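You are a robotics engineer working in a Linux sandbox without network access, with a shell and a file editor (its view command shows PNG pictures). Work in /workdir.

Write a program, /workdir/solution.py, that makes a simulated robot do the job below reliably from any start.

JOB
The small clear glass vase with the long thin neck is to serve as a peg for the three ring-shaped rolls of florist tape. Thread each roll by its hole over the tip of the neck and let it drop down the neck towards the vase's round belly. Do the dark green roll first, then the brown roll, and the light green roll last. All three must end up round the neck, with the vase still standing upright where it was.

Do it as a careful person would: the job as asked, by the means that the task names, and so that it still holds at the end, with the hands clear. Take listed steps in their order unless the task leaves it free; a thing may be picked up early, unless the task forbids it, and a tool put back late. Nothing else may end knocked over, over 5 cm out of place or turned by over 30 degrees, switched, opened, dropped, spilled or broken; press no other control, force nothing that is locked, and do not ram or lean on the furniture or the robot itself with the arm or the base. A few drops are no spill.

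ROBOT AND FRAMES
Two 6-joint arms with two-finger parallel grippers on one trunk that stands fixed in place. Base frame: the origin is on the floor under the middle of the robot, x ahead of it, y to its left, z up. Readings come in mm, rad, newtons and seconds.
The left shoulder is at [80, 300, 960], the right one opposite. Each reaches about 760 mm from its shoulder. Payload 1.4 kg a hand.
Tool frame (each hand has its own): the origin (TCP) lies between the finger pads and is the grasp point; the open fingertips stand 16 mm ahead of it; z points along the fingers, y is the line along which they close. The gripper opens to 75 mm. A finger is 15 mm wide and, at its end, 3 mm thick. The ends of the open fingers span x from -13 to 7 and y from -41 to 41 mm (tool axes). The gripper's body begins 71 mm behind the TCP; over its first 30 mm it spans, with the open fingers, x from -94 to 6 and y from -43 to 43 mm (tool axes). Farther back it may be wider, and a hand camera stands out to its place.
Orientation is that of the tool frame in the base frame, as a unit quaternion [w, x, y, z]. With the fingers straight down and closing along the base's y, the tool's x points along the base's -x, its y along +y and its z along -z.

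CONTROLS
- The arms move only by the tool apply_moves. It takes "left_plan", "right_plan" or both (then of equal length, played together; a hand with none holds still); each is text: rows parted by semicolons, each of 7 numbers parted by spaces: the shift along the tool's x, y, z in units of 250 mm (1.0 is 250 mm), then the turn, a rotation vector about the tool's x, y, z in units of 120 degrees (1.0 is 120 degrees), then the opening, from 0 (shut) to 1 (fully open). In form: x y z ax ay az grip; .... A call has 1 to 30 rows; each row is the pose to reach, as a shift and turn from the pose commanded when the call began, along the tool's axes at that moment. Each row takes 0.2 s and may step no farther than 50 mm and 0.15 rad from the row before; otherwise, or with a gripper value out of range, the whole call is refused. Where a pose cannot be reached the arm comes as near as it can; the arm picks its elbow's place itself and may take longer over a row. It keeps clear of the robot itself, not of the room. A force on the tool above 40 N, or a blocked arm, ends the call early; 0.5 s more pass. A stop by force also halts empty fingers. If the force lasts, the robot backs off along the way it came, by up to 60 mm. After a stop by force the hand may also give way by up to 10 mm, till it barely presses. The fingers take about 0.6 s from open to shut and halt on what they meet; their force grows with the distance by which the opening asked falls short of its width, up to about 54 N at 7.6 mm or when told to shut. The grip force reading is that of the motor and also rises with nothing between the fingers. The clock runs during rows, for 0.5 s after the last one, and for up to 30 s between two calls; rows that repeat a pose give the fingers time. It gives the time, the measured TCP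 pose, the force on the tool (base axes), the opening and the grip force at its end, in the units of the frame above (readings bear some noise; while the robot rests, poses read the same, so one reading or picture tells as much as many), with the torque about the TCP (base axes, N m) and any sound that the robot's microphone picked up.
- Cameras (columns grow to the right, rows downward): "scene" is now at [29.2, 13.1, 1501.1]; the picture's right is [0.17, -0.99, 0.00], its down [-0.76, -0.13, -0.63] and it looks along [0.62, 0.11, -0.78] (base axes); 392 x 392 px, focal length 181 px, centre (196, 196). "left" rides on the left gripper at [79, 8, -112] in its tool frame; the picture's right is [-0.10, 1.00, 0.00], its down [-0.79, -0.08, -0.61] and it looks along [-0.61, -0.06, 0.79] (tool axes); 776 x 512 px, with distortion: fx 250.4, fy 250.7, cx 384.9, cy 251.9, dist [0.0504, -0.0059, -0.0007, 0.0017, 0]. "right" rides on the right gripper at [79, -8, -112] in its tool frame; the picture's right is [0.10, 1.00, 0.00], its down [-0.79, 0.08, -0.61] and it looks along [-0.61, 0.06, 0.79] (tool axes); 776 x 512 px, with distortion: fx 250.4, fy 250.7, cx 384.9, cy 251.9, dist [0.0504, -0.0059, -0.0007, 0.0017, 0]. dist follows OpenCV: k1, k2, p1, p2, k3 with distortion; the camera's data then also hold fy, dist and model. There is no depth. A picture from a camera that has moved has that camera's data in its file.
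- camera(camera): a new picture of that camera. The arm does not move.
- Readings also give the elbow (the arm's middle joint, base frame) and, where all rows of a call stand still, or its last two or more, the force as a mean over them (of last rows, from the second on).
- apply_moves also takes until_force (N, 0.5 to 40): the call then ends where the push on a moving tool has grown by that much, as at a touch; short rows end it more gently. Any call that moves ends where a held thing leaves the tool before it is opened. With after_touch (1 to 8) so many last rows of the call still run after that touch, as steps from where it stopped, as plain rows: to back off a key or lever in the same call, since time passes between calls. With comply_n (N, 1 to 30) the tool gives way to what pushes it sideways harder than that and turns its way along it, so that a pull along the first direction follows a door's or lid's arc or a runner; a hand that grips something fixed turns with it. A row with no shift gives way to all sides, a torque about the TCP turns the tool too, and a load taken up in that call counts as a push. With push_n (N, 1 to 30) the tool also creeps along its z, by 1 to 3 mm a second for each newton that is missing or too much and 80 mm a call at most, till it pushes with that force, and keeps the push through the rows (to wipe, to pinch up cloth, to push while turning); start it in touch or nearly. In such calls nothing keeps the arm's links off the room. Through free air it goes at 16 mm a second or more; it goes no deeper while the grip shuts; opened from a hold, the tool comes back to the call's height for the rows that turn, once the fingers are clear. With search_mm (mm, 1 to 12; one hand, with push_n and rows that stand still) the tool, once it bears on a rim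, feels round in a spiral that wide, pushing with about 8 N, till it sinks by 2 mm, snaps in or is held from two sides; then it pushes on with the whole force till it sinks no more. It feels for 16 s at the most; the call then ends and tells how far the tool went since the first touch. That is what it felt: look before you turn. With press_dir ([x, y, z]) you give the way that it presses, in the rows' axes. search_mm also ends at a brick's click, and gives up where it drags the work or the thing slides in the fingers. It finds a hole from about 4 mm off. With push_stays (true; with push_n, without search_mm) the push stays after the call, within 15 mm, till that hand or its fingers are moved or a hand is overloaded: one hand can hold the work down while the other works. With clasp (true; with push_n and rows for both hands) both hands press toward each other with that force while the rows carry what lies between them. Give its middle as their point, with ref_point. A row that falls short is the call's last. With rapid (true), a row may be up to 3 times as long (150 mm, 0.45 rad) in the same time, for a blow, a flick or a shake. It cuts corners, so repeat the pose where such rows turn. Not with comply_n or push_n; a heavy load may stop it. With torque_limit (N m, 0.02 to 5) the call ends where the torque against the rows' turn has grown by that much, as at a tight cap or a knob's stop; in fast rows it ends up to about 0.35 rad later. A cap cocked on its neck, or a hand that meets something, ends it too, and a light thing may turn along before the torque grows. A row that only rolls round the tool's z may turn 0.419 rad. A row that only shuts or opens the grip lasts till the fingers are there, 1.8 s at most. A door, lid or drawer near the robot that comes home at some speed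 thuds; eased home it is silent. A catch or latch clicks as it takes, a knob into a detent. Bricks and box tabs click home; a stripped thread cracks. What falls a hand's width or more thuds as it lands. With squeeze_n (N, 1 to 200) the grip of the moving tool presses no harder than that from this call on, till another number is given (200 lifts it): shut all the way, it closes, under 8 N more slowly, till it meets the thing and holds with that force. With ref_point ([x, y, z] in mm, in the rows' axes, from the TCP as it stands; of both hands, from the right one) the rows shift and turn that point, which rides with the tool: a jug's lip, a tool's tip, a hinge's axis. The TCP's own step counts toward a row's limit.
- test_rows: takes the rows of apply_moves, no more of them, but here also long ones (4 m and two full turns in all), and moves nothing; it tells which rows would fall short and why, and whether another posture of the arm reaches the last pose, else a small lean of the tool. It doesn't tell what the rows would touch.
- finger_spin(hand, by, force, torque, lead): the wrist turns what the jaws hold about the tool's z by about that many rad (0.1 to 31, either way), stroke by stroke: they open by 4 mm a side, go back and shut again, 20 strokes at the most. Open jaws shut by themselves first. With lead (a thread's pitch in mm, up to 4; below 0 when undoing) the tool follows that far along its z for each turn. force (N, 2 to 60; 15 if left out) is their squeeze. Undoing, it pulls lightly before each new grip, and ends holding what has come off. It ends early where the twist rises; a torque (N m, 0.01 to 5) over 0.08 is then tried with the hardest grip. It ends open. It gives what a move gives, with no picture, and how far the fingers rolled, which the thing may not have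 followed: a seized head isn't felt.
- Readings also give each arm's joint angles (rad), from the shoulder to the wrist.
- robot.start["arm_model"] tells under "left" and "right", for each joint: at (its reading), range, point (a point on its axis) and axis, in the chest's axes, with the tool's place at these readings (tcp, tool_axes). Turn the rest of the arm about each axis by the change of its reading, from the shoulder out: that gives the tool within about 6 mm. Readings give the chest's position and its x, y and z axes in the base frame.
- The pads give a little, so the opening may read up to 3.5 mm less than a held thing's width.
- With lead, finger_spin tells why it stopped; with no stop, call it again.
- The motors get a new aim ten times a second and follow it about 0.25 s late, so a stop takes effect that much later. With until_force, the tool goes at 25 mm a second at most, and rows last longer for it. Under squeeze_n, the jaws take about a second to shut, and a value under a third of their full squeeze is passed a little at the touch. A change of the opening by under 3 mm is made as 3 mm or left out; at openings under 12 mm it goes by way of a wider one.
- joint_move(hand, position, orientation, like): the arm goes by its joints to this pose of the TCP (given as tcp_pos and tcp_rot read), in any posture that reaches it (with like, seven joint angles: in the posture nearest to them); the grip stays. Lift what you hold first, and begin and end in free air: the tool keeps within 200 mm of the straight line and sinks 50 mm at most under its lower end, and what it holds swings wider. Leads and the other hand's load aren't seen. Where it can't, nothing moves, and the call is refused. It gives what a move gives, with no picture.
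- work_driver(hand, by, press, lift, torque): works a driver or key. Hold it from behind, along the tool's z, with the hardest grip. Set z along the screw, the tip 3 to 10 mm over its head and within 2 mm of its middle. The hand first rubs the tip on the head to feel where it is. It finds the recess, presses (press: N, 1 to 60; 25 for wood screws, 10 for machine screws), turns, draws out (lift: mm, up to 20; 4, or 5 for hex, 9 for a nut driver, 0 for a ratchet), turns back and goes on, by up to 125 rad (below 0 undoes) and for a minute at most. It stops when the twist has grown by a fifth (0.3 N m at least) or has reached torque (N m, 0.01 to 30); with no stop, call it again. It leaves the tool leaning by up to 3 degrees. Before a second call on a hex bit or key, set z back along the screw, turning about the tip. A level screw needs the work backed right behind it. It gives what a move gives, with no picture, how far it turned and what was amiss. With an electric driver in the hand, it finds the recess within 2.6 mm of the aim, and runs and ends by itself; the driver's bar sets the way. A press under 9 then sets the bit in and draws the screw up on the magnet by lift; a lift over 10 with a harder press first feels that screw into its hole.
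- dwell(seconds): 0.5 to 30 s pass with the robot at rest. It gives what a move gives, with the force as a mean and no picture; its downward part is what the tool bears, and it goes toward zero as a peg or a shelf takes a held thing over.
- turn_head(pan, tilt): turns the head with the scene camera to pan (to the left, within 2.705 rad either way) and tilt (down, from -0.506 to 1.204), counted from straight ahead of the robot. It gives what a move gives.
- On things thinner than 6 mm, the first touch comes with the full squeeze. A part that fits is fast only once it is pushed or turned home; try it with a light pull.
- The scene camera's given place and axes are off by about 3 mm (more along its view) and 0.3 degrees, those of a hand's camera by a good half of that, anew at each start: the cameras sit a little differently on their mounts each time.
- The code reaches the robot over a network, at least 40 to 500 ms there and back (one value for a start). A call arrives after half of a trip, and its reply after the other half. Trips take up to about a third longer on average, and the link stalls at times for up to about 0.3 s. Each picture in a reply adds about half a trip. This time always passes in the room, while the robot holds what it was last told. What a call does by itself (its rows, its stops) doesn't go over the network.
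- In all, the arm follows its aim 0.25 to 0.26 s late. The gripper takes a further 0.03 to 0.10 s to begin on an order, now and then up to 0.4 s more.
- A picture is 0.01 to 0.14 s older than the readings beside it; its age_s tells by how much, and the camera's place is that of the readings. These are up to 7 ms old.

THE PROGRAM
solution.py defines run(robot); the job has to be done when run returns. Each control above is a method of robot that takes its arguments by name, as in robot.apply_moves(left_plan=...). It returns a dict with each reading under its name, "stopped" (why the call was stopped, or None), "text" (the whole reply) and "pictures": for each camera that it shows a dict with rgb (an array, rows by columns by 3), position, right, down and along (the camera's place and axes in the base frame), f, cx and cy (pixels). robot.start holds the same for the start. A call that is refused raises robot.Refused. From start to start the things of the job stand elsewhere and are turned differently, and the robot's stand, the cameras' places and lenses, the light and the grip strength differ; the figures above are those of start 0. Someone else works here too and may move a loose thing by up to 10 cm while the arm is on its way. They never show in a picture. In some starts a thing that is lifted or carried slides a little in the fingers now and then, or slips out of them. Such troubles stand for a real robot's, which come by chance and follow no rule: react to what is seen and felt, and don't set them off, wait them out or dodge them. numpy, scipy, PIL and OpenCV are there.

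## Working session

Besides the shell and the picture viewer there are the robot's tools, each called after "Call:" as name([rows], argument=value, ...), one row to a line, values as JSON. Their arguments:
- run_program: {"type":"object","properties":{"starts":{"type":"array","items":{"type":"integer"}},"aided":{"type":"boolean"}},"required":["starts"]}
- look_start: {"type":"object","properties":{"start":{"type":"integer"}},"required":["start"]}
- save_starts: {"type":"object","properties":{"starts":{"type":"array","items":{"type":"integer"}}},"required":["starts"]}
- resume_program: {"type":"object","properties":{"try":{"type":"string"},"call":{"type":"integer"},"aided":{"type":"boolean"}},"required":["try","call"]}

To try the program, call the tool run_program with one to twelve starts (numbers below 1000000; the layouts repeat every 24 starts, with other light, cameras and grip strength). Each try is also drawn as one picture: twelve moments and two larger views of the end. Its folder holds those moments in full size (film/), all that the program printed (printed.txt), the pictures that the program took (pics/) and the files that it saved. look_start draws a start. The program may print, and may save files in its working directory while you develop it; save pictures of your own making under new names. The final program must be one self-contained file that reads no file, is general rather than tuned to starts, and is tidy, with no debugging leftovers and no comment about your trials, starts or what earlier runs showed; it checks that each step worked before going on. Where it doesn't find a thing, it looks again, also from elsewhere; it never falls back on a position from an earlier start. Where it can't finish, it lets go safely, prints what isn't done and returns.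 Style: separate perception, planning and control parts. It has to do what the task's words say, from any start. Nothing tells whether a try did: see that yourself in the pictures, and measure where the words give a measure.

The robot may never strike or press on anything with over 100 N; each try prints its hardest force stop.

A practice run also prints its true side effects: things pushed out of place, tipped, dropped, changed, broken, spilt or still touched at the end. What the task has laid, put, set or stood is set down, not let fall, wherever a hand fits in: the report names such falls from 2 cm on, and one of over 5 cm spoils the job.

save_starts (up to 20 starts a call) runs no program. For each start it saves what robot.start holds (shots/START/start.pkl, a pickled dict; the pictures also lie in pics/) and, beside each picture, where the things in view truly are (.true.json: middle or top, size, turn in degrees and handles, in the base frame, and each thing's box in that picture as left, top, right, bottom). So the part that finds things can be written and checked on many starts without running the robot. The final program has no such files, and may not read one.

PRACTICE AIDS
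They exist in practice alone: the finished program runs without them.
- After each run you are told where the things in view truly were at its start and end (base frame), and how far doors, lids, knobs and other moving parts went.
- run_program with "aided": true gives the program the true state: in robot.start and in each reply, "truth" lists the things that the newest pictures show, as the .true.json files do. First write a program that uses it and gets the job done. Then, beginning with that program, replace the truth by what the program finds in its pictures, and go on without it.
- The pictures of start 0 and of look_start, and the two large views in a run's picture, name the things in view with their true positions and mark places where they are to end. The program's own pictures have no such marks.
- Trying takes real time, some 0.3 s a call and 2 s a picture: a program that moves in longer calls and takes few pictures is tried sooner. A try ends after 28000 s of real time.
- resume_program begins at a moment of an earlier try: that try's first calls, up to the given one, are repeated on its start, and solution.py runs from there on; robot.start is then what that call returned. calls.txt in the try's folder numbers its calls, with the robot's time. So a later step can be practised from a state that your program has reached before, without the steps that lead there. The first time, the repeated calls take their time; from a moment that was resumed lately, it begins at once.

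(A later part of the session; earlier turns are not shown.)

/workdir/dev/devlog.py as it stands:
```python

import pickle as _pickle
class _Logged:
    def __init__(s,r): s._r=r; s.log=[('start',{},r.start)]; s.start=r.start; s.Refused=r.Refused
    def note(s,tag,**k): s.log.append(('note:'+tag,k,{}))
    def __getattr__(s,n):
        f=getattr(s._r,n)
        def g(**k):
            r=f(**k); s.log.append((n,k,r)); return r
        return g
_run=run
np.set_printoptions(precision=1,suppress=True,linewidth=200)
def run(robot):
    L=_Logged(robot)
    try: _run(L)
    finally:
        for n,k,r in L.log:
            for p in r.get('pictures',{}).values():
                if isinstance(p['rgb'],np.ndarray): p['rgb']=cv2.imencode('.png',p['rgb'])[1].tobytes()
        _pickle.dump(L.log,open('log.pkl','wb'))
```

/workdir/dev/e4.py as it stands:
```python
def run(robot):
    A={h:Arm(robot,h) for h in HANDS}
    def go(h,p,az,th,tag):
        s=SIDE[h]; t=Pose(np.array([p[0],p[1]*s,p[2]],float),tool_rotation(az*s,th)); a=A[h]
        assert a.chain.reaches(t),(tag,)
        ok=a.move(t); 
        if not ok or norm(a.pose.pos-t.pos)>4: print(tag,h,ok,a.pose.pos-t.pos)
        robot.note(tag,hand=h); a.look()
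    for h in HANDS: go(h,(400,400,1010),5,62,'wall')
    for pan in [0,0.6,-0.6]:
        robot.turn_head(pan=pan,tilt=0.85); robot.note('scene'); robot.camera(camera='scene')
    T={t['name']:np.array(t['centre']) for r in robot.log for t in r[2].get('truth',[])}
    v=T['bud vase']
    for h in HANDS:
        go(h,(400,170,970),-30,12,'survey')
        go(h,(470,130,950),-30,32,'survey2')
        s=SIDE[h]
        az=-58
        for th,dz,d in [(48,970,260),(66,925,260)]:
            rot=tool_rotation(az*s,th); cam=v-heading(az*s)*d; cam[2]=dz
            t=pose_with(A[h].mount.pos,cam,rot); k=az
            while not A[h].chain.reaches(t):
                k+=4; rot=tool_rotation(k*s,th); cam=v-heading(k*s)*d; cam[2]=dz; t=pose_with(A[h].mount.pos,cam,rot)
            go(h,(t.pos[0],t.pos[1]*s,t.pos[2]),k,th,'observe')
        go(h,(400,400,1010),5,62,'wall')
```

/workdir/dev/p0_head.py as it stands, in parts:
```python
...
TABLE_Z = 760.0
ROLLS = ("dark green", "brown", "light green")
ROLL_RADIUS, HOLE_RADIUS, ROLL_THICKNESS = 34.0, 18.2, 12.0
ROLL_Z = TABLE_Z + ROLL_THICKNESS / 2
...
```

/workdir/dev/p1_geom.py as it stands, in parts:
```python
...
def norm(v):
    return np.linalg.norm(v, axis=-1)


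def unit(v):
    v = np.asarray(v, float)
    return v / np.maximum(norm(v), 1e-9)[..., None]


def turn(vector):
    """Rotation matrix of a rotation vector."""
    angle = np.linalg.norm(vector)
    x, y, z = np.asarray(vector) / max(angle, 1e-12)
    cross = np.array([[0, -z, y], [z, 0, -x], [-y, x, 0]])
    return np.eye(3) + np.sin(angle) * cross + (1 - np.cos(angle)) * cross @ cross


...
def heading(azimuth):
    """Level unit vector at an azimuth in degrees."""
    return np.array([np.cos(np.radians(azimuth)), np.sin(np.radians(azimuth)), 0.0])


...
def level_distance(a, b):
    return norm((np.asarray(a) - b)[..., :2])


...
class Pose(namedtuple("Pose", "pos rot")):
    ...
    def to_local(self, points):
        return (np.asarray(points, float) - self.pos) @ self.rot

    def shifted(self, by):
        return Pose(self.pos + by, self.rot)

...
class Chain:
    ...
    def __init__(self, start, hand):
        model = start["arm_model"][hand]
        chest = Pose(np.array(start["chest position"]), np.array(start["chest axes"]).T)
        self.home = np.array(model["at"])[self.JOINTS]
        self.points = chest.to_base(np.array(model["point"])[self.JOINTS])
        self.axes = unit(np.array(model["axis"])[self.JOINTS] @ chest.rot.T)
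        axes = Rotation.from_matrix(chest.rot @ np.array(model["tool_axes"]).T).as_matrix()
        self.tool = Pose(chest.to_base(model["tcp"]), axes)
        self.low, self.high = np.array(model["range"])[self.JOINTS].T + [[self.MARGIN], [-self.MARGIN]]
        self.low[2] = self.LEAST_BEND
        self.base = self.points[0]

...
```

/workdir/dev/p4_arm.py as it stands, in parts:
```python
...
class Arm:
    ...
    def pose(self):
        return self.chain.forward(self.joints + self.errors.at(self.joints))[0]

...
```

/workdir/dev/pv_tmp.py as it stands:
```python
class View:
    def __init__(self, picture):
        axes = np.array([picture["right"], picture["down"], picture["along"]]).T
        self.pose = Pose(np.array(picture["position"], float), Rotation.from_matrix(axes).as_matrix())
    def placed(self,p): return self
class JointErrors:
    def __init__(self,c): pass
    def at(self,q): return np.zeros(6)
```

View /tmp/a.png

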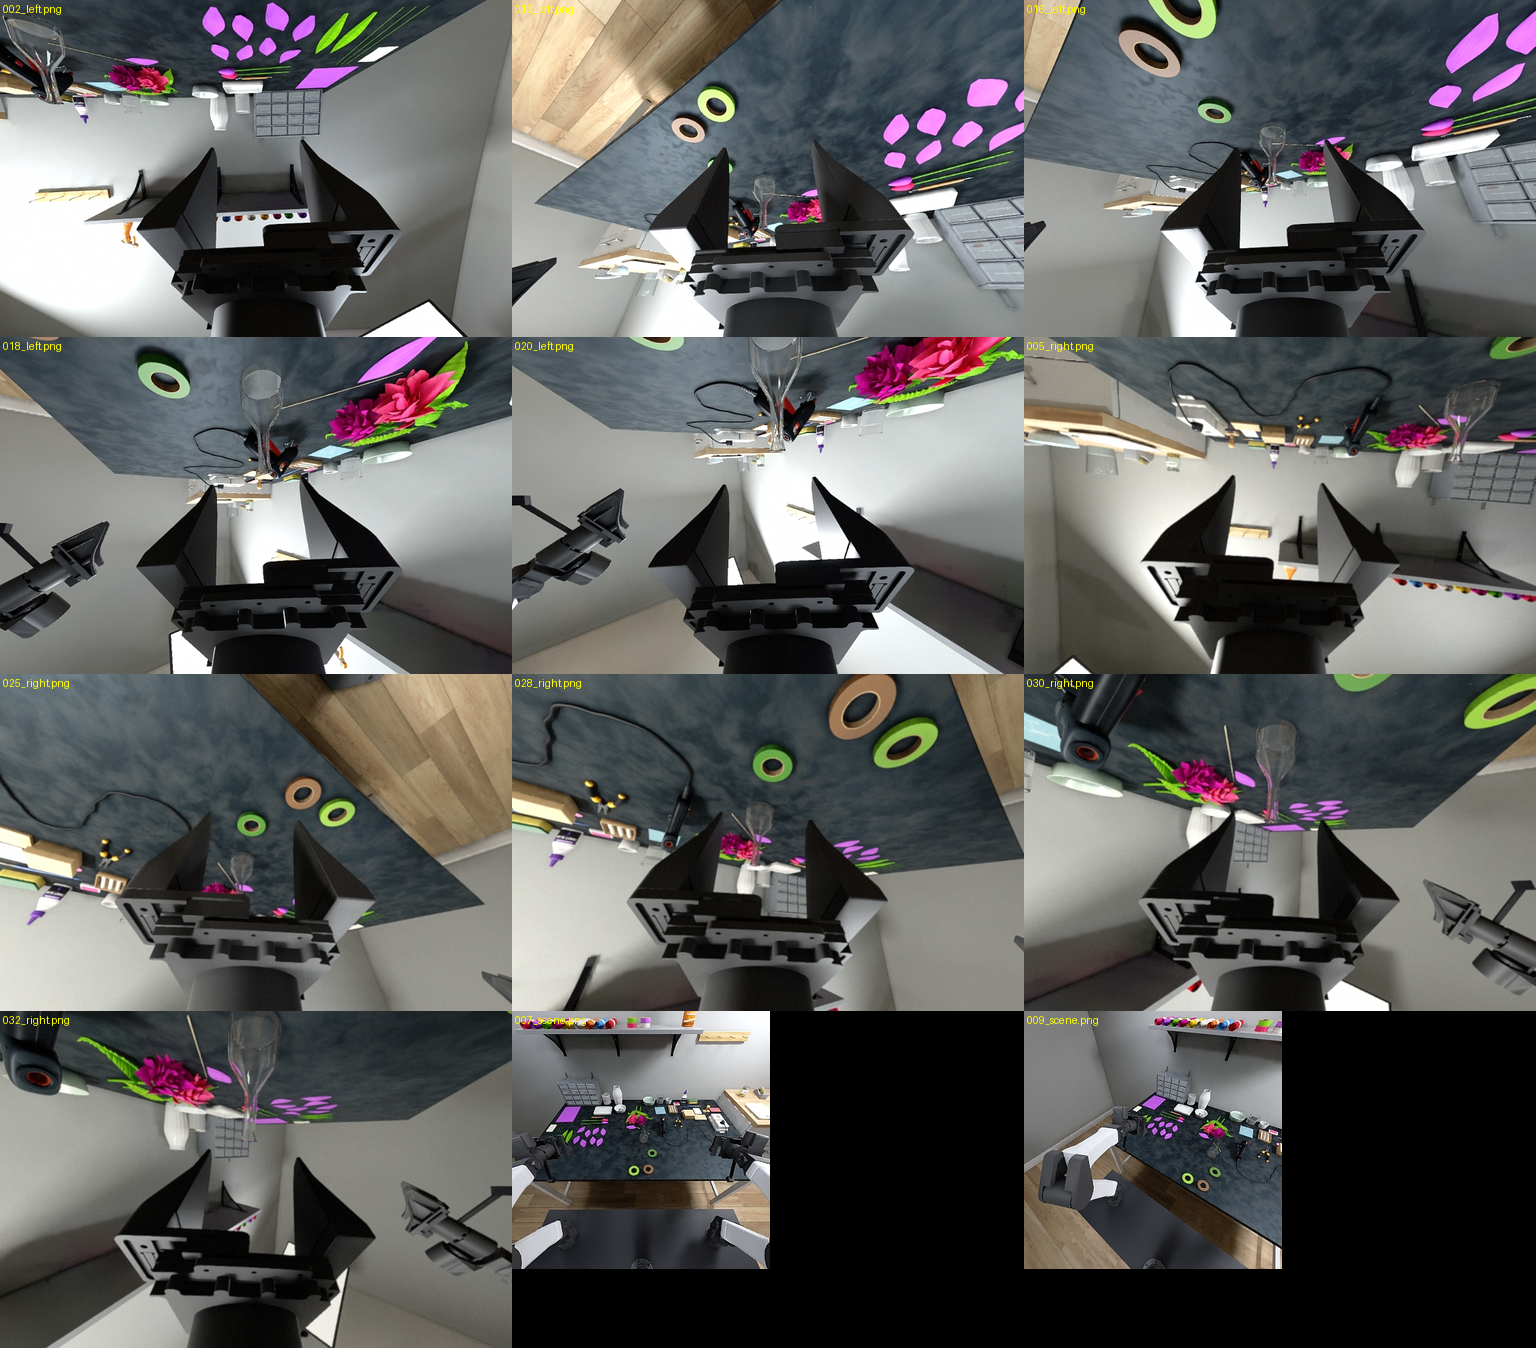

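```bash
cd /workdir/dev; python3 - <<'E'
s=open('e4.py').read()
s=s.replace("(400,400,1010),5,62","(340,500,1020),40,66").replace("[(48,970,260),(66,925,260)]","[(56,935,260)]").replace("if not ok or norm(a.pose.pos-t.pos)>4","if not ok")
s=s.replace("(400,170,970),-30,12","(410,150,970),-30,16")
s+="    robot.turn_head(pan=2.5,tilt=-0.4)\n"
open('e4.py','w').write(s)
E
cat p0_head.py p1_geom.py pv_tmp.py p4_arm.py e4.py devlog.py > ../solution.py
```

```text
(no output)
```

Call:
run_program(starts=[98,99,100,101,102,103,104,105,106,107,108,109], aided=true)

```text
start 98: the program ran to its end; ended at 39 s after 27 calls; force stops 0; side effects: none; picture: runs/007_start98/film.png
truly, at the start (base frame, mm): dark green florist tape middle [569.0, -18.0, 766.0], turned 30.0 degrees; bud vase middle [670.0, 4.0, 835.0], turned -180.0 degrees; florist tape middle [403.0, 30.0, 766.0], turned 73.0 degrees; light green florist tape middle [472.0, 211.0, 766.0], turned 155.0 degrees
truly, at the end (base frame, mm): crepe petal middle [654.0, 512.0, 761.0], its own corners [[641.0, 487.0, 762.0], [677.0, 504.0, 762.0], [660.0, 536.0, 762.0], [626.0, 515.0, 762.0]], 100% lying open; crepe petal middle [678.0, 442.0, 762.0], its own corners [[658.0, 422.0, 762.0], [698.0, 428.0, 761.0], [691.0, 462.0, 761.0], [652.0, 453.0, 762.0]], 100% lying open; crepe petal middle [667.0, 382.0, 761.0], its own corners [[641.0, 370.0, 762.0], [681.0, 361.0, 762.0], [687.0, 397.0, 762.0], [646.0, 402.0, 761.0]], 100% lying open
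truly, parts that move: glue gun trigger turns from 0 (shut) to 18 (open) degrees: -0 at the start, -0 to -0 on the way, -0 at the end; glue gun switch turns from -12 (shut) to 12 (open) degrees: -12 at the start, -12 to -12 on the way, -12 at the end; wire stand turns from 0 (shut) to 95 (open) degrees: 0.1 at the start, 0.1 to 0.1 on the way, 0.1 at the end; pliers handle turns from 0 (shut) to 24 (open) degrees: 12 at the start, 12 to 12 on the way, 12 at the end

start 99: the program ran to its end; ended at 48 s after 27 calls; force stops 0; side effects: none; picture: runs/007_start99/film.png
truly, at the start (base frame, mm): dark green florist tape middle [550.0, -308.0, 766.0], turned -90.0 degrees; bud vase middle [639.0, -97.0, 835.0], turned -3.0 degrees; florist tape middle [410.0, -119.0, 766.0], turned 50.0 degrees; light green florist tape middle [539.0, 80.0, 766.0], turned -5.0 degrees; crepe petal middle [667.0, 282.0, 761.0], its own corners [[641.0, 270.0, 762.0], [681.0, 261.0, 762.0], [687.0, 297.0, 762.0], [646.0, 302.0, 761.0]], 100% lying open
truly, at the end (base frame, mm): crepe petal middle [654.0, 412.0, 761.0], its own corners [[641.0, 387.0, 762.0], [677.0, 404.0, 762.0], [660.0, 436.0, 762.0], [626.0, 415.0, 762.0]], 100% lying open; crepe petal middle [692.0, 477.0, 761.0], its own corners [[667.0, 464.0, 762.0], [707.0, 458.0, 762.0], [711.0, 492.0, 762.0], [670.0, 495.0, 761.0]], 100% lying open
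truly, parts that move: glue gun trigger turns from 0 (shut) to 18 (open) degrees: -0 at the start, -0 to -0 on the way, -0 at the end; wire stand turns from 0 (shut) to 95 (open) degrees: 0.1 at the start, 0.1 to 0.1 on the way, 0.1 at the end; glue gun switch turns from -12 (shut) to 12 (open) degrees: -12 at the start, -12 to -12 on the way, -12 at the end; pliers handle turns from 0 (shut) to 24 (open) degrees: 12 at the start, 12 to 12 on the way, 12 at the end

start 100: the program ran to its end; ended at 38 s after 27 calls; force stops 0; side effects: none; picture: runs/007_start100/film.png
truly, at the start (base frame, mm): dark green florist tape middle [615.0, -144.0, 766.0], turned 125.0 degrees; bud vase middle [722.0, 49.0, 835.0], turned -94.0 degrees; florist tape middle [457.0, -115.0, 766.0], turned 53.0 degrees; light green florist tape middle [581.0, 103.0, 766.0], turned 179.0 degrees
truly, at the end (base frame, mm): 
truly, parts that move: glue gun switch turns from -12 (shut) to 12 (open) degrees: -12 at the start, -12 to -12 on the way, -12 at the end; pliers handle turns from 0 (shut) to 24 (open) degrees: 12 at the start, 12 to 12 on the way, 12 at the end

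start 101: the program ran to its end; ended at 39 s after 27 calls; force stops 0; side effects: none; picture: runs/007_start101/film.png
truly, at the start (base frame, mm): dark green florist tape middle [536.0, -218.0, 766.0], turned 137.0 degrees; bud vase middle [659.0, 2.0, 835.0], turned 176.0 degrees; florist tape middle [539.0, -54.0, 766.0], turned 72.0 degrees; light green florist tape middle [566.0, 56.0, 766.0], turned 11.0 degrees
truly, at the end (base frame, mm): 
truly, parts that move: wire stand turns from 0 (shut) to 95 (open) degrees: 0.1 at the start, 0.1 to 0.1 on the way, 0.1 at the end

start 102: the program ran to its end; ended at 44 s after 27 calls; force stops 0; side effects: none; picture: runs/007_start102/film.png
truly, at the start (base frame, mm): dark green florist tape middle [591.0, -93.0, 766.0], turned 111.0 degrees; bud vase middle [676.0, 155.0, 835.0], turned 87.0 degrees; florist tape middle [467.0, 47.0, 766.0], turned -174.0 degrees; light green florist tape middle [519.0, 178.0, 766.0], turned 102.0 degrees; glue gun cord middle [768.0, -474.0, 768.0]
truly, at the end (base frame, mm):

start 103: the program ran to its end; ended at 42 s after 27 calls; force stops 0; side effects: none; picture: runs/007_start103/film.png
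truly, at the start (base frame, mm): dark green florist tape middle [600.0, -278.0, 766.0], turned -90.0 degrees; bud vase middle [747.0, -80.0, 835.0], turned 176.0 degrees; florist tape middle [597.0, -94.0, 766.0], turned -90.0 degrees; light green florist tape middle [602.0, 17.0, 766.0], turned -38.0 degrees
truly, at the end (base frame, mm): crepe petal middle [704.0, 462.0, 761.0], its own corners [[691.0, 437.0, 762.0], [727.0, 454.0, 762.0], [710.0, 485.0, 762.0], [676.0, 465.0, 762.0]], 100% lying open
truly, parts that move: glue gun trigger turns from 0 (shut) to 18 (open) degrees: -0 at the start, -0 to -0 on the way, -0 at the end; wire stand turns from 0 (shut) to 95 (open) degrees: 0.1 at the start, 0.1 to 0.1 on the way, 0.1 at the end; pliers handle turns from 0 (shut) to 24 (open) degrees: 12 at the start, 12 to 12 on the way, 12 at the end

start 104: the program ran to its end; ended at 45 s after 27 calls; force stops 0; side effects: none; picture: runs/007_start104/film.png
truly, at the start (base frame, mm): dark green florist tape middle [510.0, -81.0, 766.0], turned -94.0 degrees; bud vase middle [734.0, -39.0, 835.0], turned 100.0 degrees; florist tape middle [539.0, 12.0, 766.0], turned -95.0 degrees; light green florist tape middle [540.0, 225.0, 766.0], turned 173.0 degrees
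truly, at the end (base frame, mm): crepe petal middle [704.0, 512.0, 761.0], its own corners [[691.0, 487.0, 762.0], [727.0, 504.0, 762.0], [710.0, 535.0, 762.0], [676.0, 515.0, 762.0]], 100% lying open
truly, parts that move: glue gun switch turns from -12 (shut) to 12 (open) degrees: -12 at the start, -12 to -12 on the way, -12 at the end; glue gun trigger turns from 0 (shut) to 18 (open) degrees: -0 at the start, -0 to -0 on the way, -0 at the end; wire stand turns from 0 (shut) to 95 (open) degrees: 0.1 at the start, 0.1 to 0.1 on the way, 0.1 at the end; pliers handle turns from 0 (shut) to 24 (open) degrees: 12 at the start, 12 to 12 on the way, 12 at the end

start 105: the program ran to its end; ended at 38 s after 27 calls; force stops 0; side effects: none; picture: runs/007_start105/film.png
truly, at the start (base frame, mm): dark green florist tape middle [420.0, -110.0, 766.0], turned 141.0 degrees; bud vase middle [632.0, 24.0, 835.0], turned -17.0 degrees; florist tape middle [520.0, 54.0, 766.0], turned -104.0 degrees; light green florist tape middle [516.0, 190.0, 766.0], turned -21.0 degrees
truly, at the end (base frame, mm): crepe petal middle [654.0, 512.0, 761.0], its own corners [[641.0, 487.0, 762.0], [677.0, 504.0, 762.0], [660.0, 536.0, 762.0], [626.0, 515.0, 762.0]], 100% lying open; crepe petal middle [678.0, 442.0, 762.0], its own corners [[658.0, 422.0, 762.0], [698.0, 428.0, 761.0], [691.0, 462.0, 761.0], [652.0, 453.0, 762.0]], 100% lying open; crepe petal middle [692.0, 577.0, 761.0], its own corners [[667.0, 564.0, 762.0], [707.0, 558.0, 762.0], [711.0, 592.0, 762.0], [670.0, 595.0, 761.0]], 100% lying open
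truly, parts that move: glue gun trigger turns from 0 (shut) to 18 (open) degrees: -0 at the start, -0 to -0 on the way, -0 at the end; glue gun switch turns from -12 (shut) to 12 (open) degrees: -12 at the start, -12 to -12 on the way, -12 at the end; wire stand turns from 0 (shut) to 95 (open) degrees: 0.1 at the start, 0.1 to 0.1 on the way, 0.1 at the end; pliers handle turns from 0 (shut) to 24 (open) degrees: 12 at the start, 12 to 12 on the way, 12 at the end

start 106: the simulator could not run this start; take another

start 107: the program ran to its end; ended at 46 s after 27 calls; force stops 0; side effects: none; picture: runs/007_start107/film.png
truly, at the start (base frame, mm): dark green florist tape middle [565.0, -230.0, 766.0], turned 66.0 degrees; bud vase middle [711.0, -89.0, 835.0], turned -97.0 degrees; florist tape middle [521.0, -18.0, 766.0], turned 30.0 degrees; light green florist tape middle [635.0, 77.0, 766.0], turned 163.0 degrees
truly, at the end (base frame, mm): 
truly, parts that move: glue gun trigger turns from 0 (shut) to 18 (open) degrees: -0 at the start, -0 to -0 on the way, -0 at the end; glue gun switch turns from -12 (shut) to 12 (open) degrees: -12 at the start, -12 to -12 on the way, -12 at the end; pliers handle turns from 0 (shut) to 24 (open) degrees: 12 at the start, 12 to 12 on the way, 12 at the end; wire stand turns from 0 (shut) to 95 (open) degrees: 0.1 at the start, 0.1 to 0.1 on the way, 0.1 at the end

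start 108: the program ran to its end; ended at 43 s after 27 calls; force stops 0; side effects: none; picture: runs/007_start108/film.png
truly, at the start (base frame, mm): dark green florist tape middle [537.0, -163.0, 766.0], turned 59.0 degrees; bud vase middle [699.0, -39.0, 835.0], turned -167.0 degrees; florist tape middle [529.0, -19.0, 766.0], turned -55.0 degrees; light green florist tape middle [594.0, 109.0, 766.0], turned 111.0 degrees
truly, at the end (base frame, mm): 
truly, parts that move: glue gun trigger turns from 0 (shut) to 18 (open) degrees: -0 at the start, -0 to -0 on the way, -0 at the end; pliers handle turns from 0 (shut) to 24 (open) degrees: 12 at the start, 12 to 12 on the way, 12 at the end; glue gun switch turns from -12 (shut) to 12 (open) degrees: -12 at the start, -12 to -12 on the way, -12 at the end

start 109: the program ran to its end; ended at 44 s after 27 calls; force stops 0; side effects: none; picture: runs/007_start109/film.png
truly, at the start (base frame, mm): dark green florist tape middle [598.0, -172.0, 766.0], turned -161.0 degrees; bud vase middle [730.0, -83.0, 835.0], turned 133.0 degrees; florist tape middle [497.0, -6.0, 766.0], turned 116.0 degrees; light green florist tape middle [610.0, -36.0, 766.0], turned -132.0 degrees
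truly, at the end (base frame, mm): 
truly, parts that move: wire stand turns from 0 (shut) to 95 (open) degrees: 0.1 at the start, 0.1 to 0.1 on the way, 0.1 at the end; glue gun switch turns from -12 (shut) to 12 (open) degrees: -12 at the start, -12 to -12 on the way, -12 at the end; glue gun trigger turns from 0 (shut) to 18 (open) degrees: -0 at the start, -0 to -0 on the way, -0 at the end; pliers handle turns from 0 (shut) to 24 (open) degrees: 12 at the start, 12 to 12 on the way, 12 at the end
```

```bash
cd /workdir/dev
cat > ld.py <<'E'
import pickle, glob, json, numpy as np, cv2
np.set_printoptions(precision=1,suppress=True,linewidth=200)
NAME={'dark green florist tape':'dark green','florist tape':'brown','light green florist tape':'light green','bud vase':'vase'}
def layout(s):
    d={}
    for c in ['scene','left','right']:
        for t in json.load(open(f'/workdir/shots/{s%24}/pics/000_{c}.true.json'))['things']:
            if t['name'] in NAME: d[NAME[t['name']]]=np.array(t['centre'],float)
    d['vase'][2]=760
    return d
def load(run):
    L=pickle.load(open(f'/workdir/runs/{run}/log.pkl','rb'))
    for n,k,r in L:
        for p in r.get('pictures',{}).values():
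            if isinstance(p['rgb'],bytes): p['rgb']=cv2.imdecode(np.frombuffer(p['rgb'],np.uint8),1)
    return L
def shots(run):
    L=load(run); out=[]; tag=None; last=L[0][2]
    for n,k,r in L[1:]:
        if n.startswith('note:'): tag=n[5:]
        if 'clock' in r: last=r
        if n=='camera': out.append((tag,k['camera'],r['pictures'][k['camera']],last))
    return L[0][2],out
def runs(*pats): return [p.split('/')[-2] for pat in pats for p in sorted(glob.glob(f'/workdir/runs/{pat}*/log.pkl'))]
def num(run): return int(run.split('start')[1])
def grid(tiles,cols,path):
    h,w=tiles[0].shape[:2]; W=np.zeros((h*((len(tiles)+cols-1)//cols),w*cols,3),np.uint8)
    for i,t in enumerate(tiles): W[h*(i//cols):h*(i//cols+1),w*(i%cols):w*(i%cols+1)]=t
    cv2.imwrite(path,W[...,::-1])
E
python3 - <<'E'
from ld import *
tiles=[]
for run in runs('007')[:3]:
    st,S=shots(run)
    for h in ['left','right']:
        p=[p for t,c,p,l in S if t=='wall' and c==h][0]
        im=p['rgb'][190:350,230:540]; im=(255*(im/255)**0.6).astype(np.uint8)
        tiles.append(cv2.resize(im,None,fx=2.5,fy=2.5,interpolation=cv2.INTER_CUBIC))
grid(tiles,2,'/tmp/a.png')
E
```

```text
(no output)
```

View /tmp/a.png

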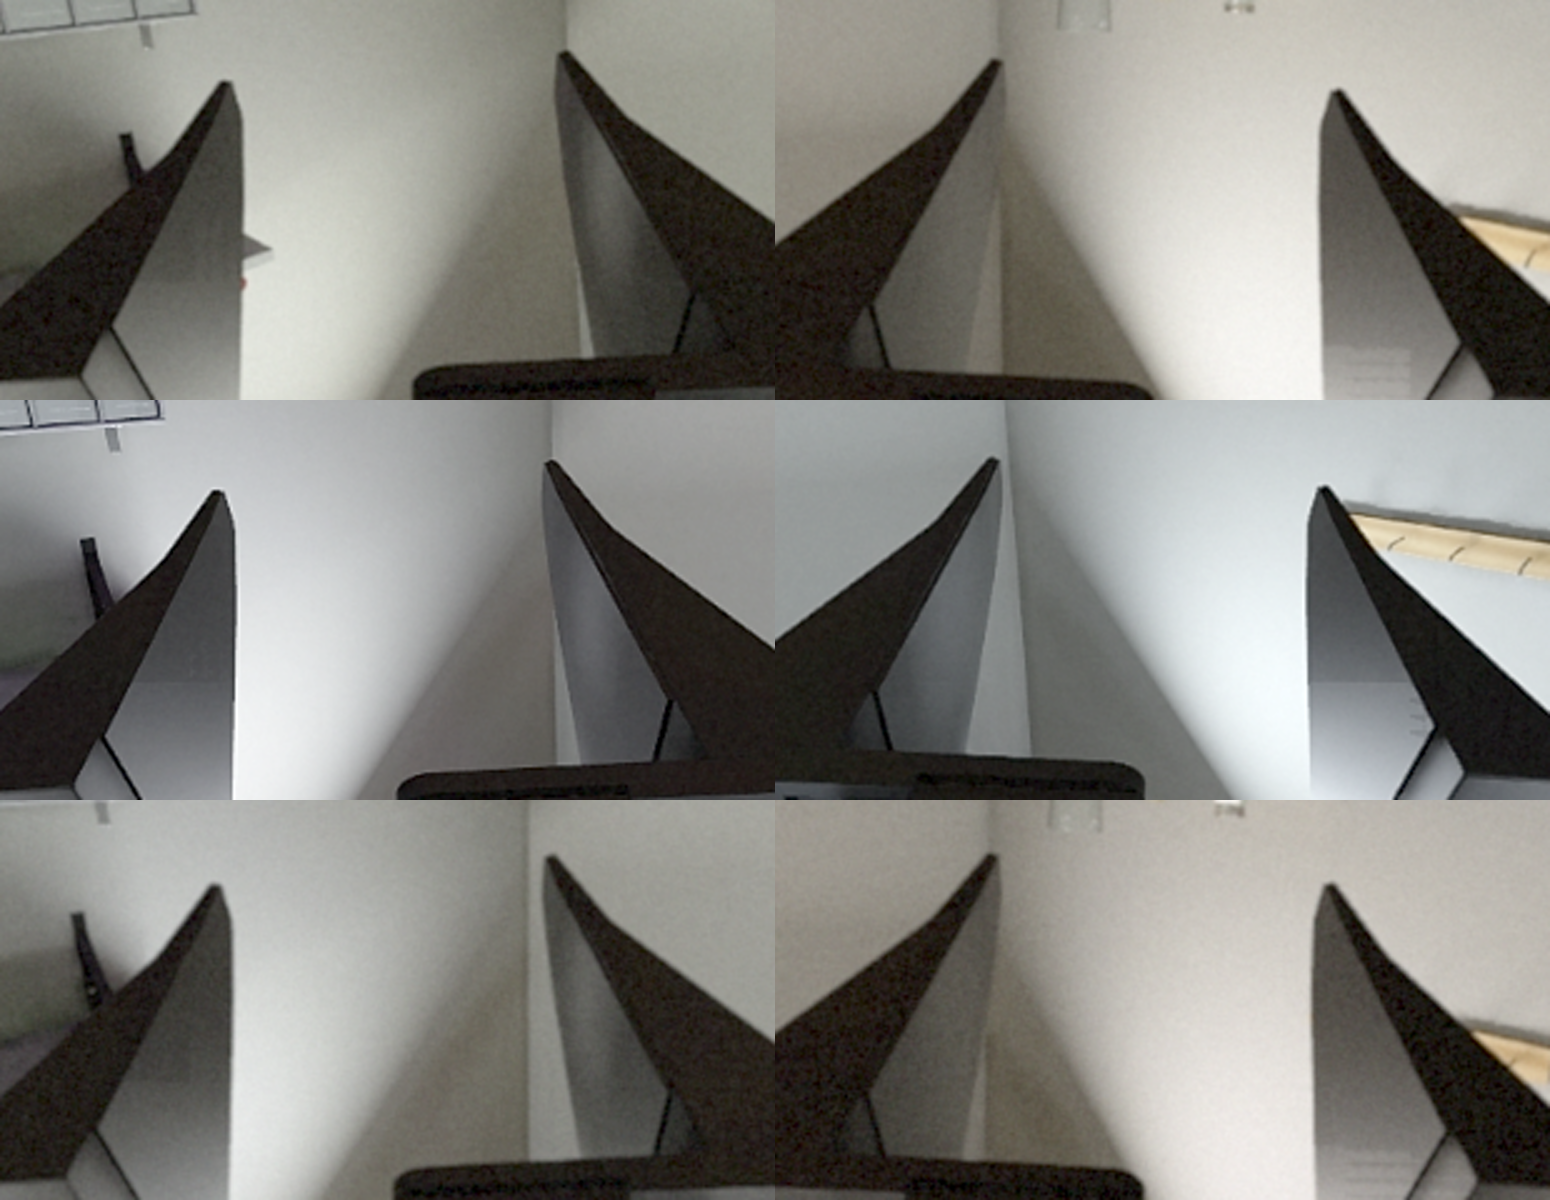

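```bash
cd /workdir/dev; cat > p2_view.py <<'E'
# ------------------------------------------------------------------------------------------------
# Perception
# ------------------------------------------------------------------------------------------------

class View:
    """A picture with its camera's lens and pose (x right, y down, z along the view)."""

    def __init__(self, picture):
        self.image = picture["rgb"].astype(np.float32)
        axes = np.array([picture["right"], picture["down"], picture["along"]]).T
        self.pose = Pose(np.array(picture["position"], float), Rotation.from_matrix(axes).as_matrix())
        self.focal = np.array([picture["f"], picture.get("fy", picture["f"])])
        self.centre = np.array([picture["cx"], picture["cy"]]) - 0.5
        self.lens = np.array(picture.get("dist", np.zeros(5)), float)

    def placed(self, pose):
        view = copy.copy(self)
        view.pose = pose
        return view

    def project(self, points):
        local = self.pose.to_local(points)
        depth = np.maximum(local[..., 2], 1e-3)
        x, y = local[..., 0] / depth, local[..., 1] / depth
        k1, k2, p1, p2, k3 = self.lens
        r2 = np.minimum(x * x + y * y, 4.5)
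        gain = 1 + r2 * (k1 + r2 * (k2 + r2 * k3))
        bent = np.stack([x * gain + 2 * p1 * x * y + p2 * (r2 + 2 * x * x),
                         y * gain + 2 * p2 * x * y + p1 * (r2 + 2 * y * y)], -1)
        return np.clip(bent * self.focal + self.centre, -9999, 9999)

    def holds(self, pixels):
        height, width = self.image.shape[:2]
        return ((pixels > 1) & (pixels < [width - 2, height - 2])).all(-1)

    def sample(self, pixels, image=None):
        """Colours, or the values of another image of this view, at a table of pixels."""
        return cv2.remap(self.image if image is None else image, pixels.astype(np.float32), None,
                         cv2.INTER_LINEAR, borderMode=cv2.BORDER_REPLICATE)


Fit = namedtuple("Fit", "value covariance support")


def fit_outline(view, outline, respond, start, spread, rounds=3):
    """Fit the parameters of a model to the edges of a picture.

    outline(parameters) gives points on the model's edges and their 3D tangents; respond(colours,
    parameters) rates, along a line across each point, how well the picture shows such an edge.
    The parameters are first searched for within their spread, then refined by least squares.
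    The support is the mean rating where the edges come to lie.
    """
    start, spread = np.asarray(start, float), np.asarray(spread, float)
    random = np.random.default_rng(0)
    found = np.zeros(len(start))
    for round_number in range(rounds):
        value = start + found * spread
        points, tangents = outline(value)
        pixels = view.project(points)
        across = unit((view.project(points + 0.1 * tangents) - pixels)[:, ::-1] * [1, -1])
        slope = np.stack([((view.project(outline(value + 0.01 * change)[0]) - pixels) * across).sum(1) * 100
                          for change in np.diag(spread)], 1)
        scale = 1.0 if round_number == 0 else 0.3
        reach = int(np.clip(2.5 * scale * np.percentile(norm(slope), 80), 5, 45))
        steps = np.arange(-2 * reach, 2 * reach + 1) / 2
        lines = pixels[:, None] + steps[:, None] * across[:, None]
        colours = view.sample(lines)
        rating = respond(colours, value, across) * view.holds(lines)
        rating[:, :4] = rating[:, -4:] = 0
        shift = np.zeros(len(start))
        if round_number < rounds - 1:
            shift = search_shift(rating, slope, found, scale, random)
        shift, covariance = refine_shift(rating, steps, slope, found, shift)
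        found = found + shift
    at = np.clip(np.rint(2 * (slope @ shift + reach)).astype(int), 0, len(steps) - 1)
    support = cv2.dilate(rating, np.ones((1, 3)))[np.arange(len(at)), at]
    return Fit(start + found * spread, covariance * np.outer(spread, spread), support)


def search_shift(rating, slope, found, scale, random):
    """The change of parameters that gathers the best ratings, by a narrowing random search."""
    useful = rating.max(1) > 0
    rating, slope = rating[useful], slope[useful].astype(np.float32)
    if not useful.any():
        return np.zeros(len(found))
    trials = random.normal(size=(3000, len(found))) * scale
    for blur in (3.0, 2.0, 1.5, 1.0, 0.7):
        table = cv2.GaussianBlur(rating, (0, 1), 2 * blur)
        at = np.rint(2 * trials.astype(np.float32) @ slope.T).astype(int) + table.shape[1] // 2
        score = table[np.arange(len(table)), np.clip(at, 0, table.shape[1] - 1)].sum(1)
        score *= 1 - 0.015 * ((trials + found) ** 2).sum(1)
        best = trials[np.argsort(-score)[:40]]
        scatter = np.linalg.inv(slope.T @ slope / len(slope) / blur ** 2 + np.eye(len(found)) * 4) / len(found)
        jitter = random.multivariate_normal(np.zeros(len(found)), scatter, 1200)
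        trials = np.vstack([best, best[random.integers(0, 40, 1200)] + jitter])
    return best[0]


def refine_shift(rating, steps, slope, found, shift):
    """Pull the parameters to the nearest peaks of the ratings; also gives their covariance."""
    for width in (1.5, 1.2, 1.0, 1.0, 1.0, 1.0):
        gap = steps - (slope @ shift)[:, None]
        near = rating ** 2 * np.exp(-0.5 * (gap / width) ** 2)
        pull = (near * gap).sum(1) / (near.sum(1) + 1e-6)
        weight = np.sqrt(near.max(1))
        information = slope.T @ (slope * weight[:, None]) + np.eye(len(shift))
        shift = shift + np.linalg.solve(information, 1.5 * slope.T @ (weight * pull) - (found + shift))
    return shift, np.linalg.inv(information)


def change_across(values, span=2):
    """Difference between the samples a span ahead and a span behind, along each line."""
    return np.roll(values, -span, 1) - np.roll(values, span, 1)


def saturate(values, half):
    """Maps 0 to 0, half to one half and large values toward 1."""
    values = np.maximum(values, 0)
    return (values / (values + half)).astype(np.float32)


E
cat > p2b_things.py <<'E'
# Outline of the face that an open finger turns to its camera, in the tool frame.
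FINGER_OUTLINE = np.array([(6.5, 37.5, -25), (6.5, 37.5, 16), (6.5, 40.5, 16), (6.5, 42.0, -3),
                           (6.5, 50.0, -35)])


def locate_camera(view, mount):
    """Where a hand's camera really sits in the tool frame, from the open fingers before a wall."""
    corners = np.array([FINGER_OUTLINE, FINGER_OUTLINE[::-1] * [1, -1, 1]])
    sides = np.diff(corners, axis=1)
    points = (corners[:, :-1] + np.linspace(0.15, 0.85, 10)[:, None, None, None] * sides).reshape(-1, 3)
    tangents = np.tile(unit(sides).reshape(-1, 3), (10, 1))

    def respond(colours, _value, _across):
        brightness = colours.mean(2)
        return saturate(change_across(brightness), 25) * (np.roll(brightness, 3, 1) < 70)

    fit = fit_outline(view.placed(mount), lambda shift: (points - shift, tangents), respond,
                      np.zeros(3), [3.0, 3.0, 3.0])
    return mount.shifted(fit.value), fit


def tape_colour(colours, name):
    """How strongly colours lean toward a roll's tape, whatever their brightness."""
    red, green, blue = colours[..., 0], colours[..., 1], colours[..., 2]
    lean = 1.3 * red - green - 0.3 * blue if name == "brown" else green - 0.3 * red - 0.7 * blue
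    return lean / (colours.mean(-1) + 30)


Ring = namedtuple("Ring", "centre normal covariance support")


def fit_roll(view, name, centre, normal, spread, tilt_spread):
    """The pose of a roll near an expected one; spreads in mm and rad."""
    first = unit(np.cross([0, 1, 0], normal))
    second = np.cross(normal, first)
    angles = np.linspace(0, 2 * np.pi, 60, endpoint=False)
    outward = np.cos(angles)[:, None] * first + np.sin(angles)[:, None] * second
    circles = [(ROLL_RADIUS, 0.5), (ROLL_RADIUS, -0.5), (HOLE_RADIUS, 0.5), (HOLE_RADIUS, -0.5)]
    around = np.vstack([radius * outward + level * ROLL_THICKNESS * normal for radius, level in circles])
    outward, radius = np.tile(outward, (4, 1)), np.repeat([c[0] for c in circles], len(angles))
    face = np.repeat([np.sign(c[1]) for c in circles], len(angles))[:, None] * normal
    wall = outward * np.where(radius == ROLL_RADIUS, 1, -1)[:, None]

    def tilt(value):
        return turn(value[3] * second - value[4] * first)

    def outline(value):
        return value[:3] + around @ tilt(value).T, np.cross(normal, outward) @ tilt(value).T

    def respond(colours, value, across):
        points, rot = outline(value)[0], tilt(value)
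        to_eye = unit(view.pose.pos - points)
        face_seen, wall_seen = (to_eye * (face @ rot.T)).sum(1), (to_eye * (wall @ rot.T)).sum(1)
        away = view.project(points + 0.1 * (face + wall) @ rot.T) - view.project(points)
        sign = np.sign((away * across).sum(1))[:, None]
        tape = tape_colour(colours, name)
        border = np.clip(-sign * change_across(tape, 4) / 0.12, 0, 1)
        crease = np.clip(np.minimum(np.roll(tape, 4, 1), np.roll(tape, -4, 1)) / 0.15, 0, 1)
        outer = radius == ROLL_RADIUS
        is_border = outer & (face_seen * wall_seen < 0)
        is_crease = outer & (face_seen > 0.05) & (wall_seen > 0.1)
        is_hole = ~outer & (face_seen > 0.25)
        darker = np.clip(-np.sign((((view.project(points + 0.1 * wall @ rot.T) - view.project(points)))
                                   * across).sum(1))[:, None] * change_across(colours.mean(2)) / 10, 0, 1)
        kind = is_border[:, None] * border + 0.7 * (is_crease[:, None] * crease + is_hole[:, None] * darker)
        respond.expected = is_border
        return (saturate(norm(change_across(colours)), 40) * kind).astype(np.float32)

    fit = fit_outline(view, outline, respond, [*centre, 0, 0], [*np.broadcast_to(spread, 3), tilt_spread, tilt_spread])
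    return Ring(fit.value[:3], tilt(fit.value) @ normal, fit.covariance, fit.support[respond.expected].mean())


SEARCH_X, SEARCH_Y = np.arange(320.0, 860, 2), np.arange(-460.0, 460, 2)


def spot_rolls(view):
    """Places and colours of the bright rings of a roll's size that lie on the bench."""
    x, y = np.meshgrid(SEARCH_X, SEARCH_Y, indexing="ij")
    plane = np.dstack([x, y, np.full_like(x, TABLE_Z + ROLL_THICKNESS)])
    pixels = view.project(plane)
    colours = view.sample(pixels) * view.holds(pixels)[..., None]
    brightness = cv2.GaussianBlur(np.log(colours[..., :2].max(2) + 25), (0, 0), 1.5)

    def at(radius, angle):
        return np.roll(brightness, np.rint(-radius / 2 * heading(angle)[:2]).astype(int), (0, 1))

    contrast = np.sort([at(26, angle) - np.maximum(at(45, angle), at(5, angle))
                        for angle in range(0, 360, 30)], axis=0)
    score = contrast[1:6].mean(0)
    peaks = np.argwhere((score == cv2.dilate(score, np.ones((25, 25)))) & (score > 0.1))
    spots = []
    for i, j in sorted(peaks, key=lambda p: -score[tuple(p)]):
        distance = level_distance(plane, plane[i, j])
        colour = np.median(colours[(distance > 22) & (distance < 30)], axis=0)
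        bench = np.median(colours[(distance > 50) & (distance < 110)], axis=0)
        spots.append((np.array([x[i, j], y[i, j], ROLL_Z]), colour, bench, score[i, j]))
    return spots


E
cat > t1.py <<'E'
from ld import *
exec(open('p0_head.py').read()+open('p1_geom.py').read()+open('p2_view.py').read()+open('p2b_things.py').read())
import time
rows={}
for run in runs('006','007'):
    st,S=shots(run); T=layout(num(run))
    for tag,c,p,last in S:
        if tag not in('scene','survey','survey2'): continue
        v=View(p); sp=spot_rolls(v); seen=set()
        for pos,col,bench,sc in sp:
            k=min(ROLLS,key=lambda k:norm(T[k]-pos)); d=norm(T[k]-pos)
            if d>(12 if c=='scene' else 50): k='none'
            rows.setdefault((tag,k),[]).append([sc,d,col[0]/col[1],col[2]/col[1],col[0]/col[1]*bench[1]/bench[0],col[1]/bench[1],col[1]])
np.set_printoptions(precision=2)
for k in sorted(rows):
    a=np.array(rows[k]); print(k,len(a),'min',a.min(0),'max',a.max(0))
E
python3 t1.py
```

```text
('scene', 'brown') 39 min [ 0.74  1.    1.21  0.63  1.46  2.05 73.57] max [  0.95  10.44   1.41   0.79   1.78   2.95 128.42]
('scene', 'dark green') 38 min [ 0.7   2.    0.61  0.42  0.82  2.46 96.01] max [  0.94  10.77   0.8    0.61   0.93   3.61 193.41]
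('scene', 'light green') 39 min [  1.01   1.     0.7    0.38   0.91   3.92 158.06] max [  1.3   10.44   0.85   0.48   1.02   6.13 234.97]
('scene', 'none') 18 min [ 0.1  12.65  0.67  0.49  0.87  1.13 33.84] max [  0.92 466.48   1.36   0.91   1.6    3.15 178.03]
('survey', 'brown') 26 min [ 0.25  1.    1.13  0.64  1.28  1.63 92.13] max [  0.85  43.83   1.39   0.92   1.63   2.15 205.06]
('survey', 'dark green') 18 min [  0.22   2.24   0.57   0.35   0.74   2.14 125.14] max [  0.95  25.3    0.84   0.7    0.92   3.37 201.5 ]
('survey', 'light green') 23 min [ 0.11  1.    0.73  0.32  0.89  1.21 82.8 ] max [  1.23  47.71   0.99   0.94   1.09   5.38 254.95]
('survey', 'none') 18 min [ 0.1  59.4   0.77  0.41  0.86  0.82 29.59] max [  0.91 443.91   3.09   1.89   3.78   3.97 208.03]
('survey2', 'brown') 25 min [ 0.45  1.    1.13  0.63  1.26  1.64 92.32] max [  0.79  43.46   1.38   0.92   1.66   2.6  204.36]
('survey2', 'dark green') 23 min [  0.21   2.24   0.56   0.35   0.73   1.71 123.35] max [  0.92  48.88   0.9    0.77   0.94   4.03 254.29]
('survey2', 'light green') 23 min [  0.17   3.16   0.72   0.31   0.88   2.65 168.3 ] max [  1.17  46.86   0.99   0.54   1.11   6.76 254.72]
('survey2', 'none') 25 min [ 0.1  56.64  0.66  0.34  0.8   0.86 31.69] max [  0.81 436.47   2.55   2.19   2.52   3.72 205.3 ]
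```

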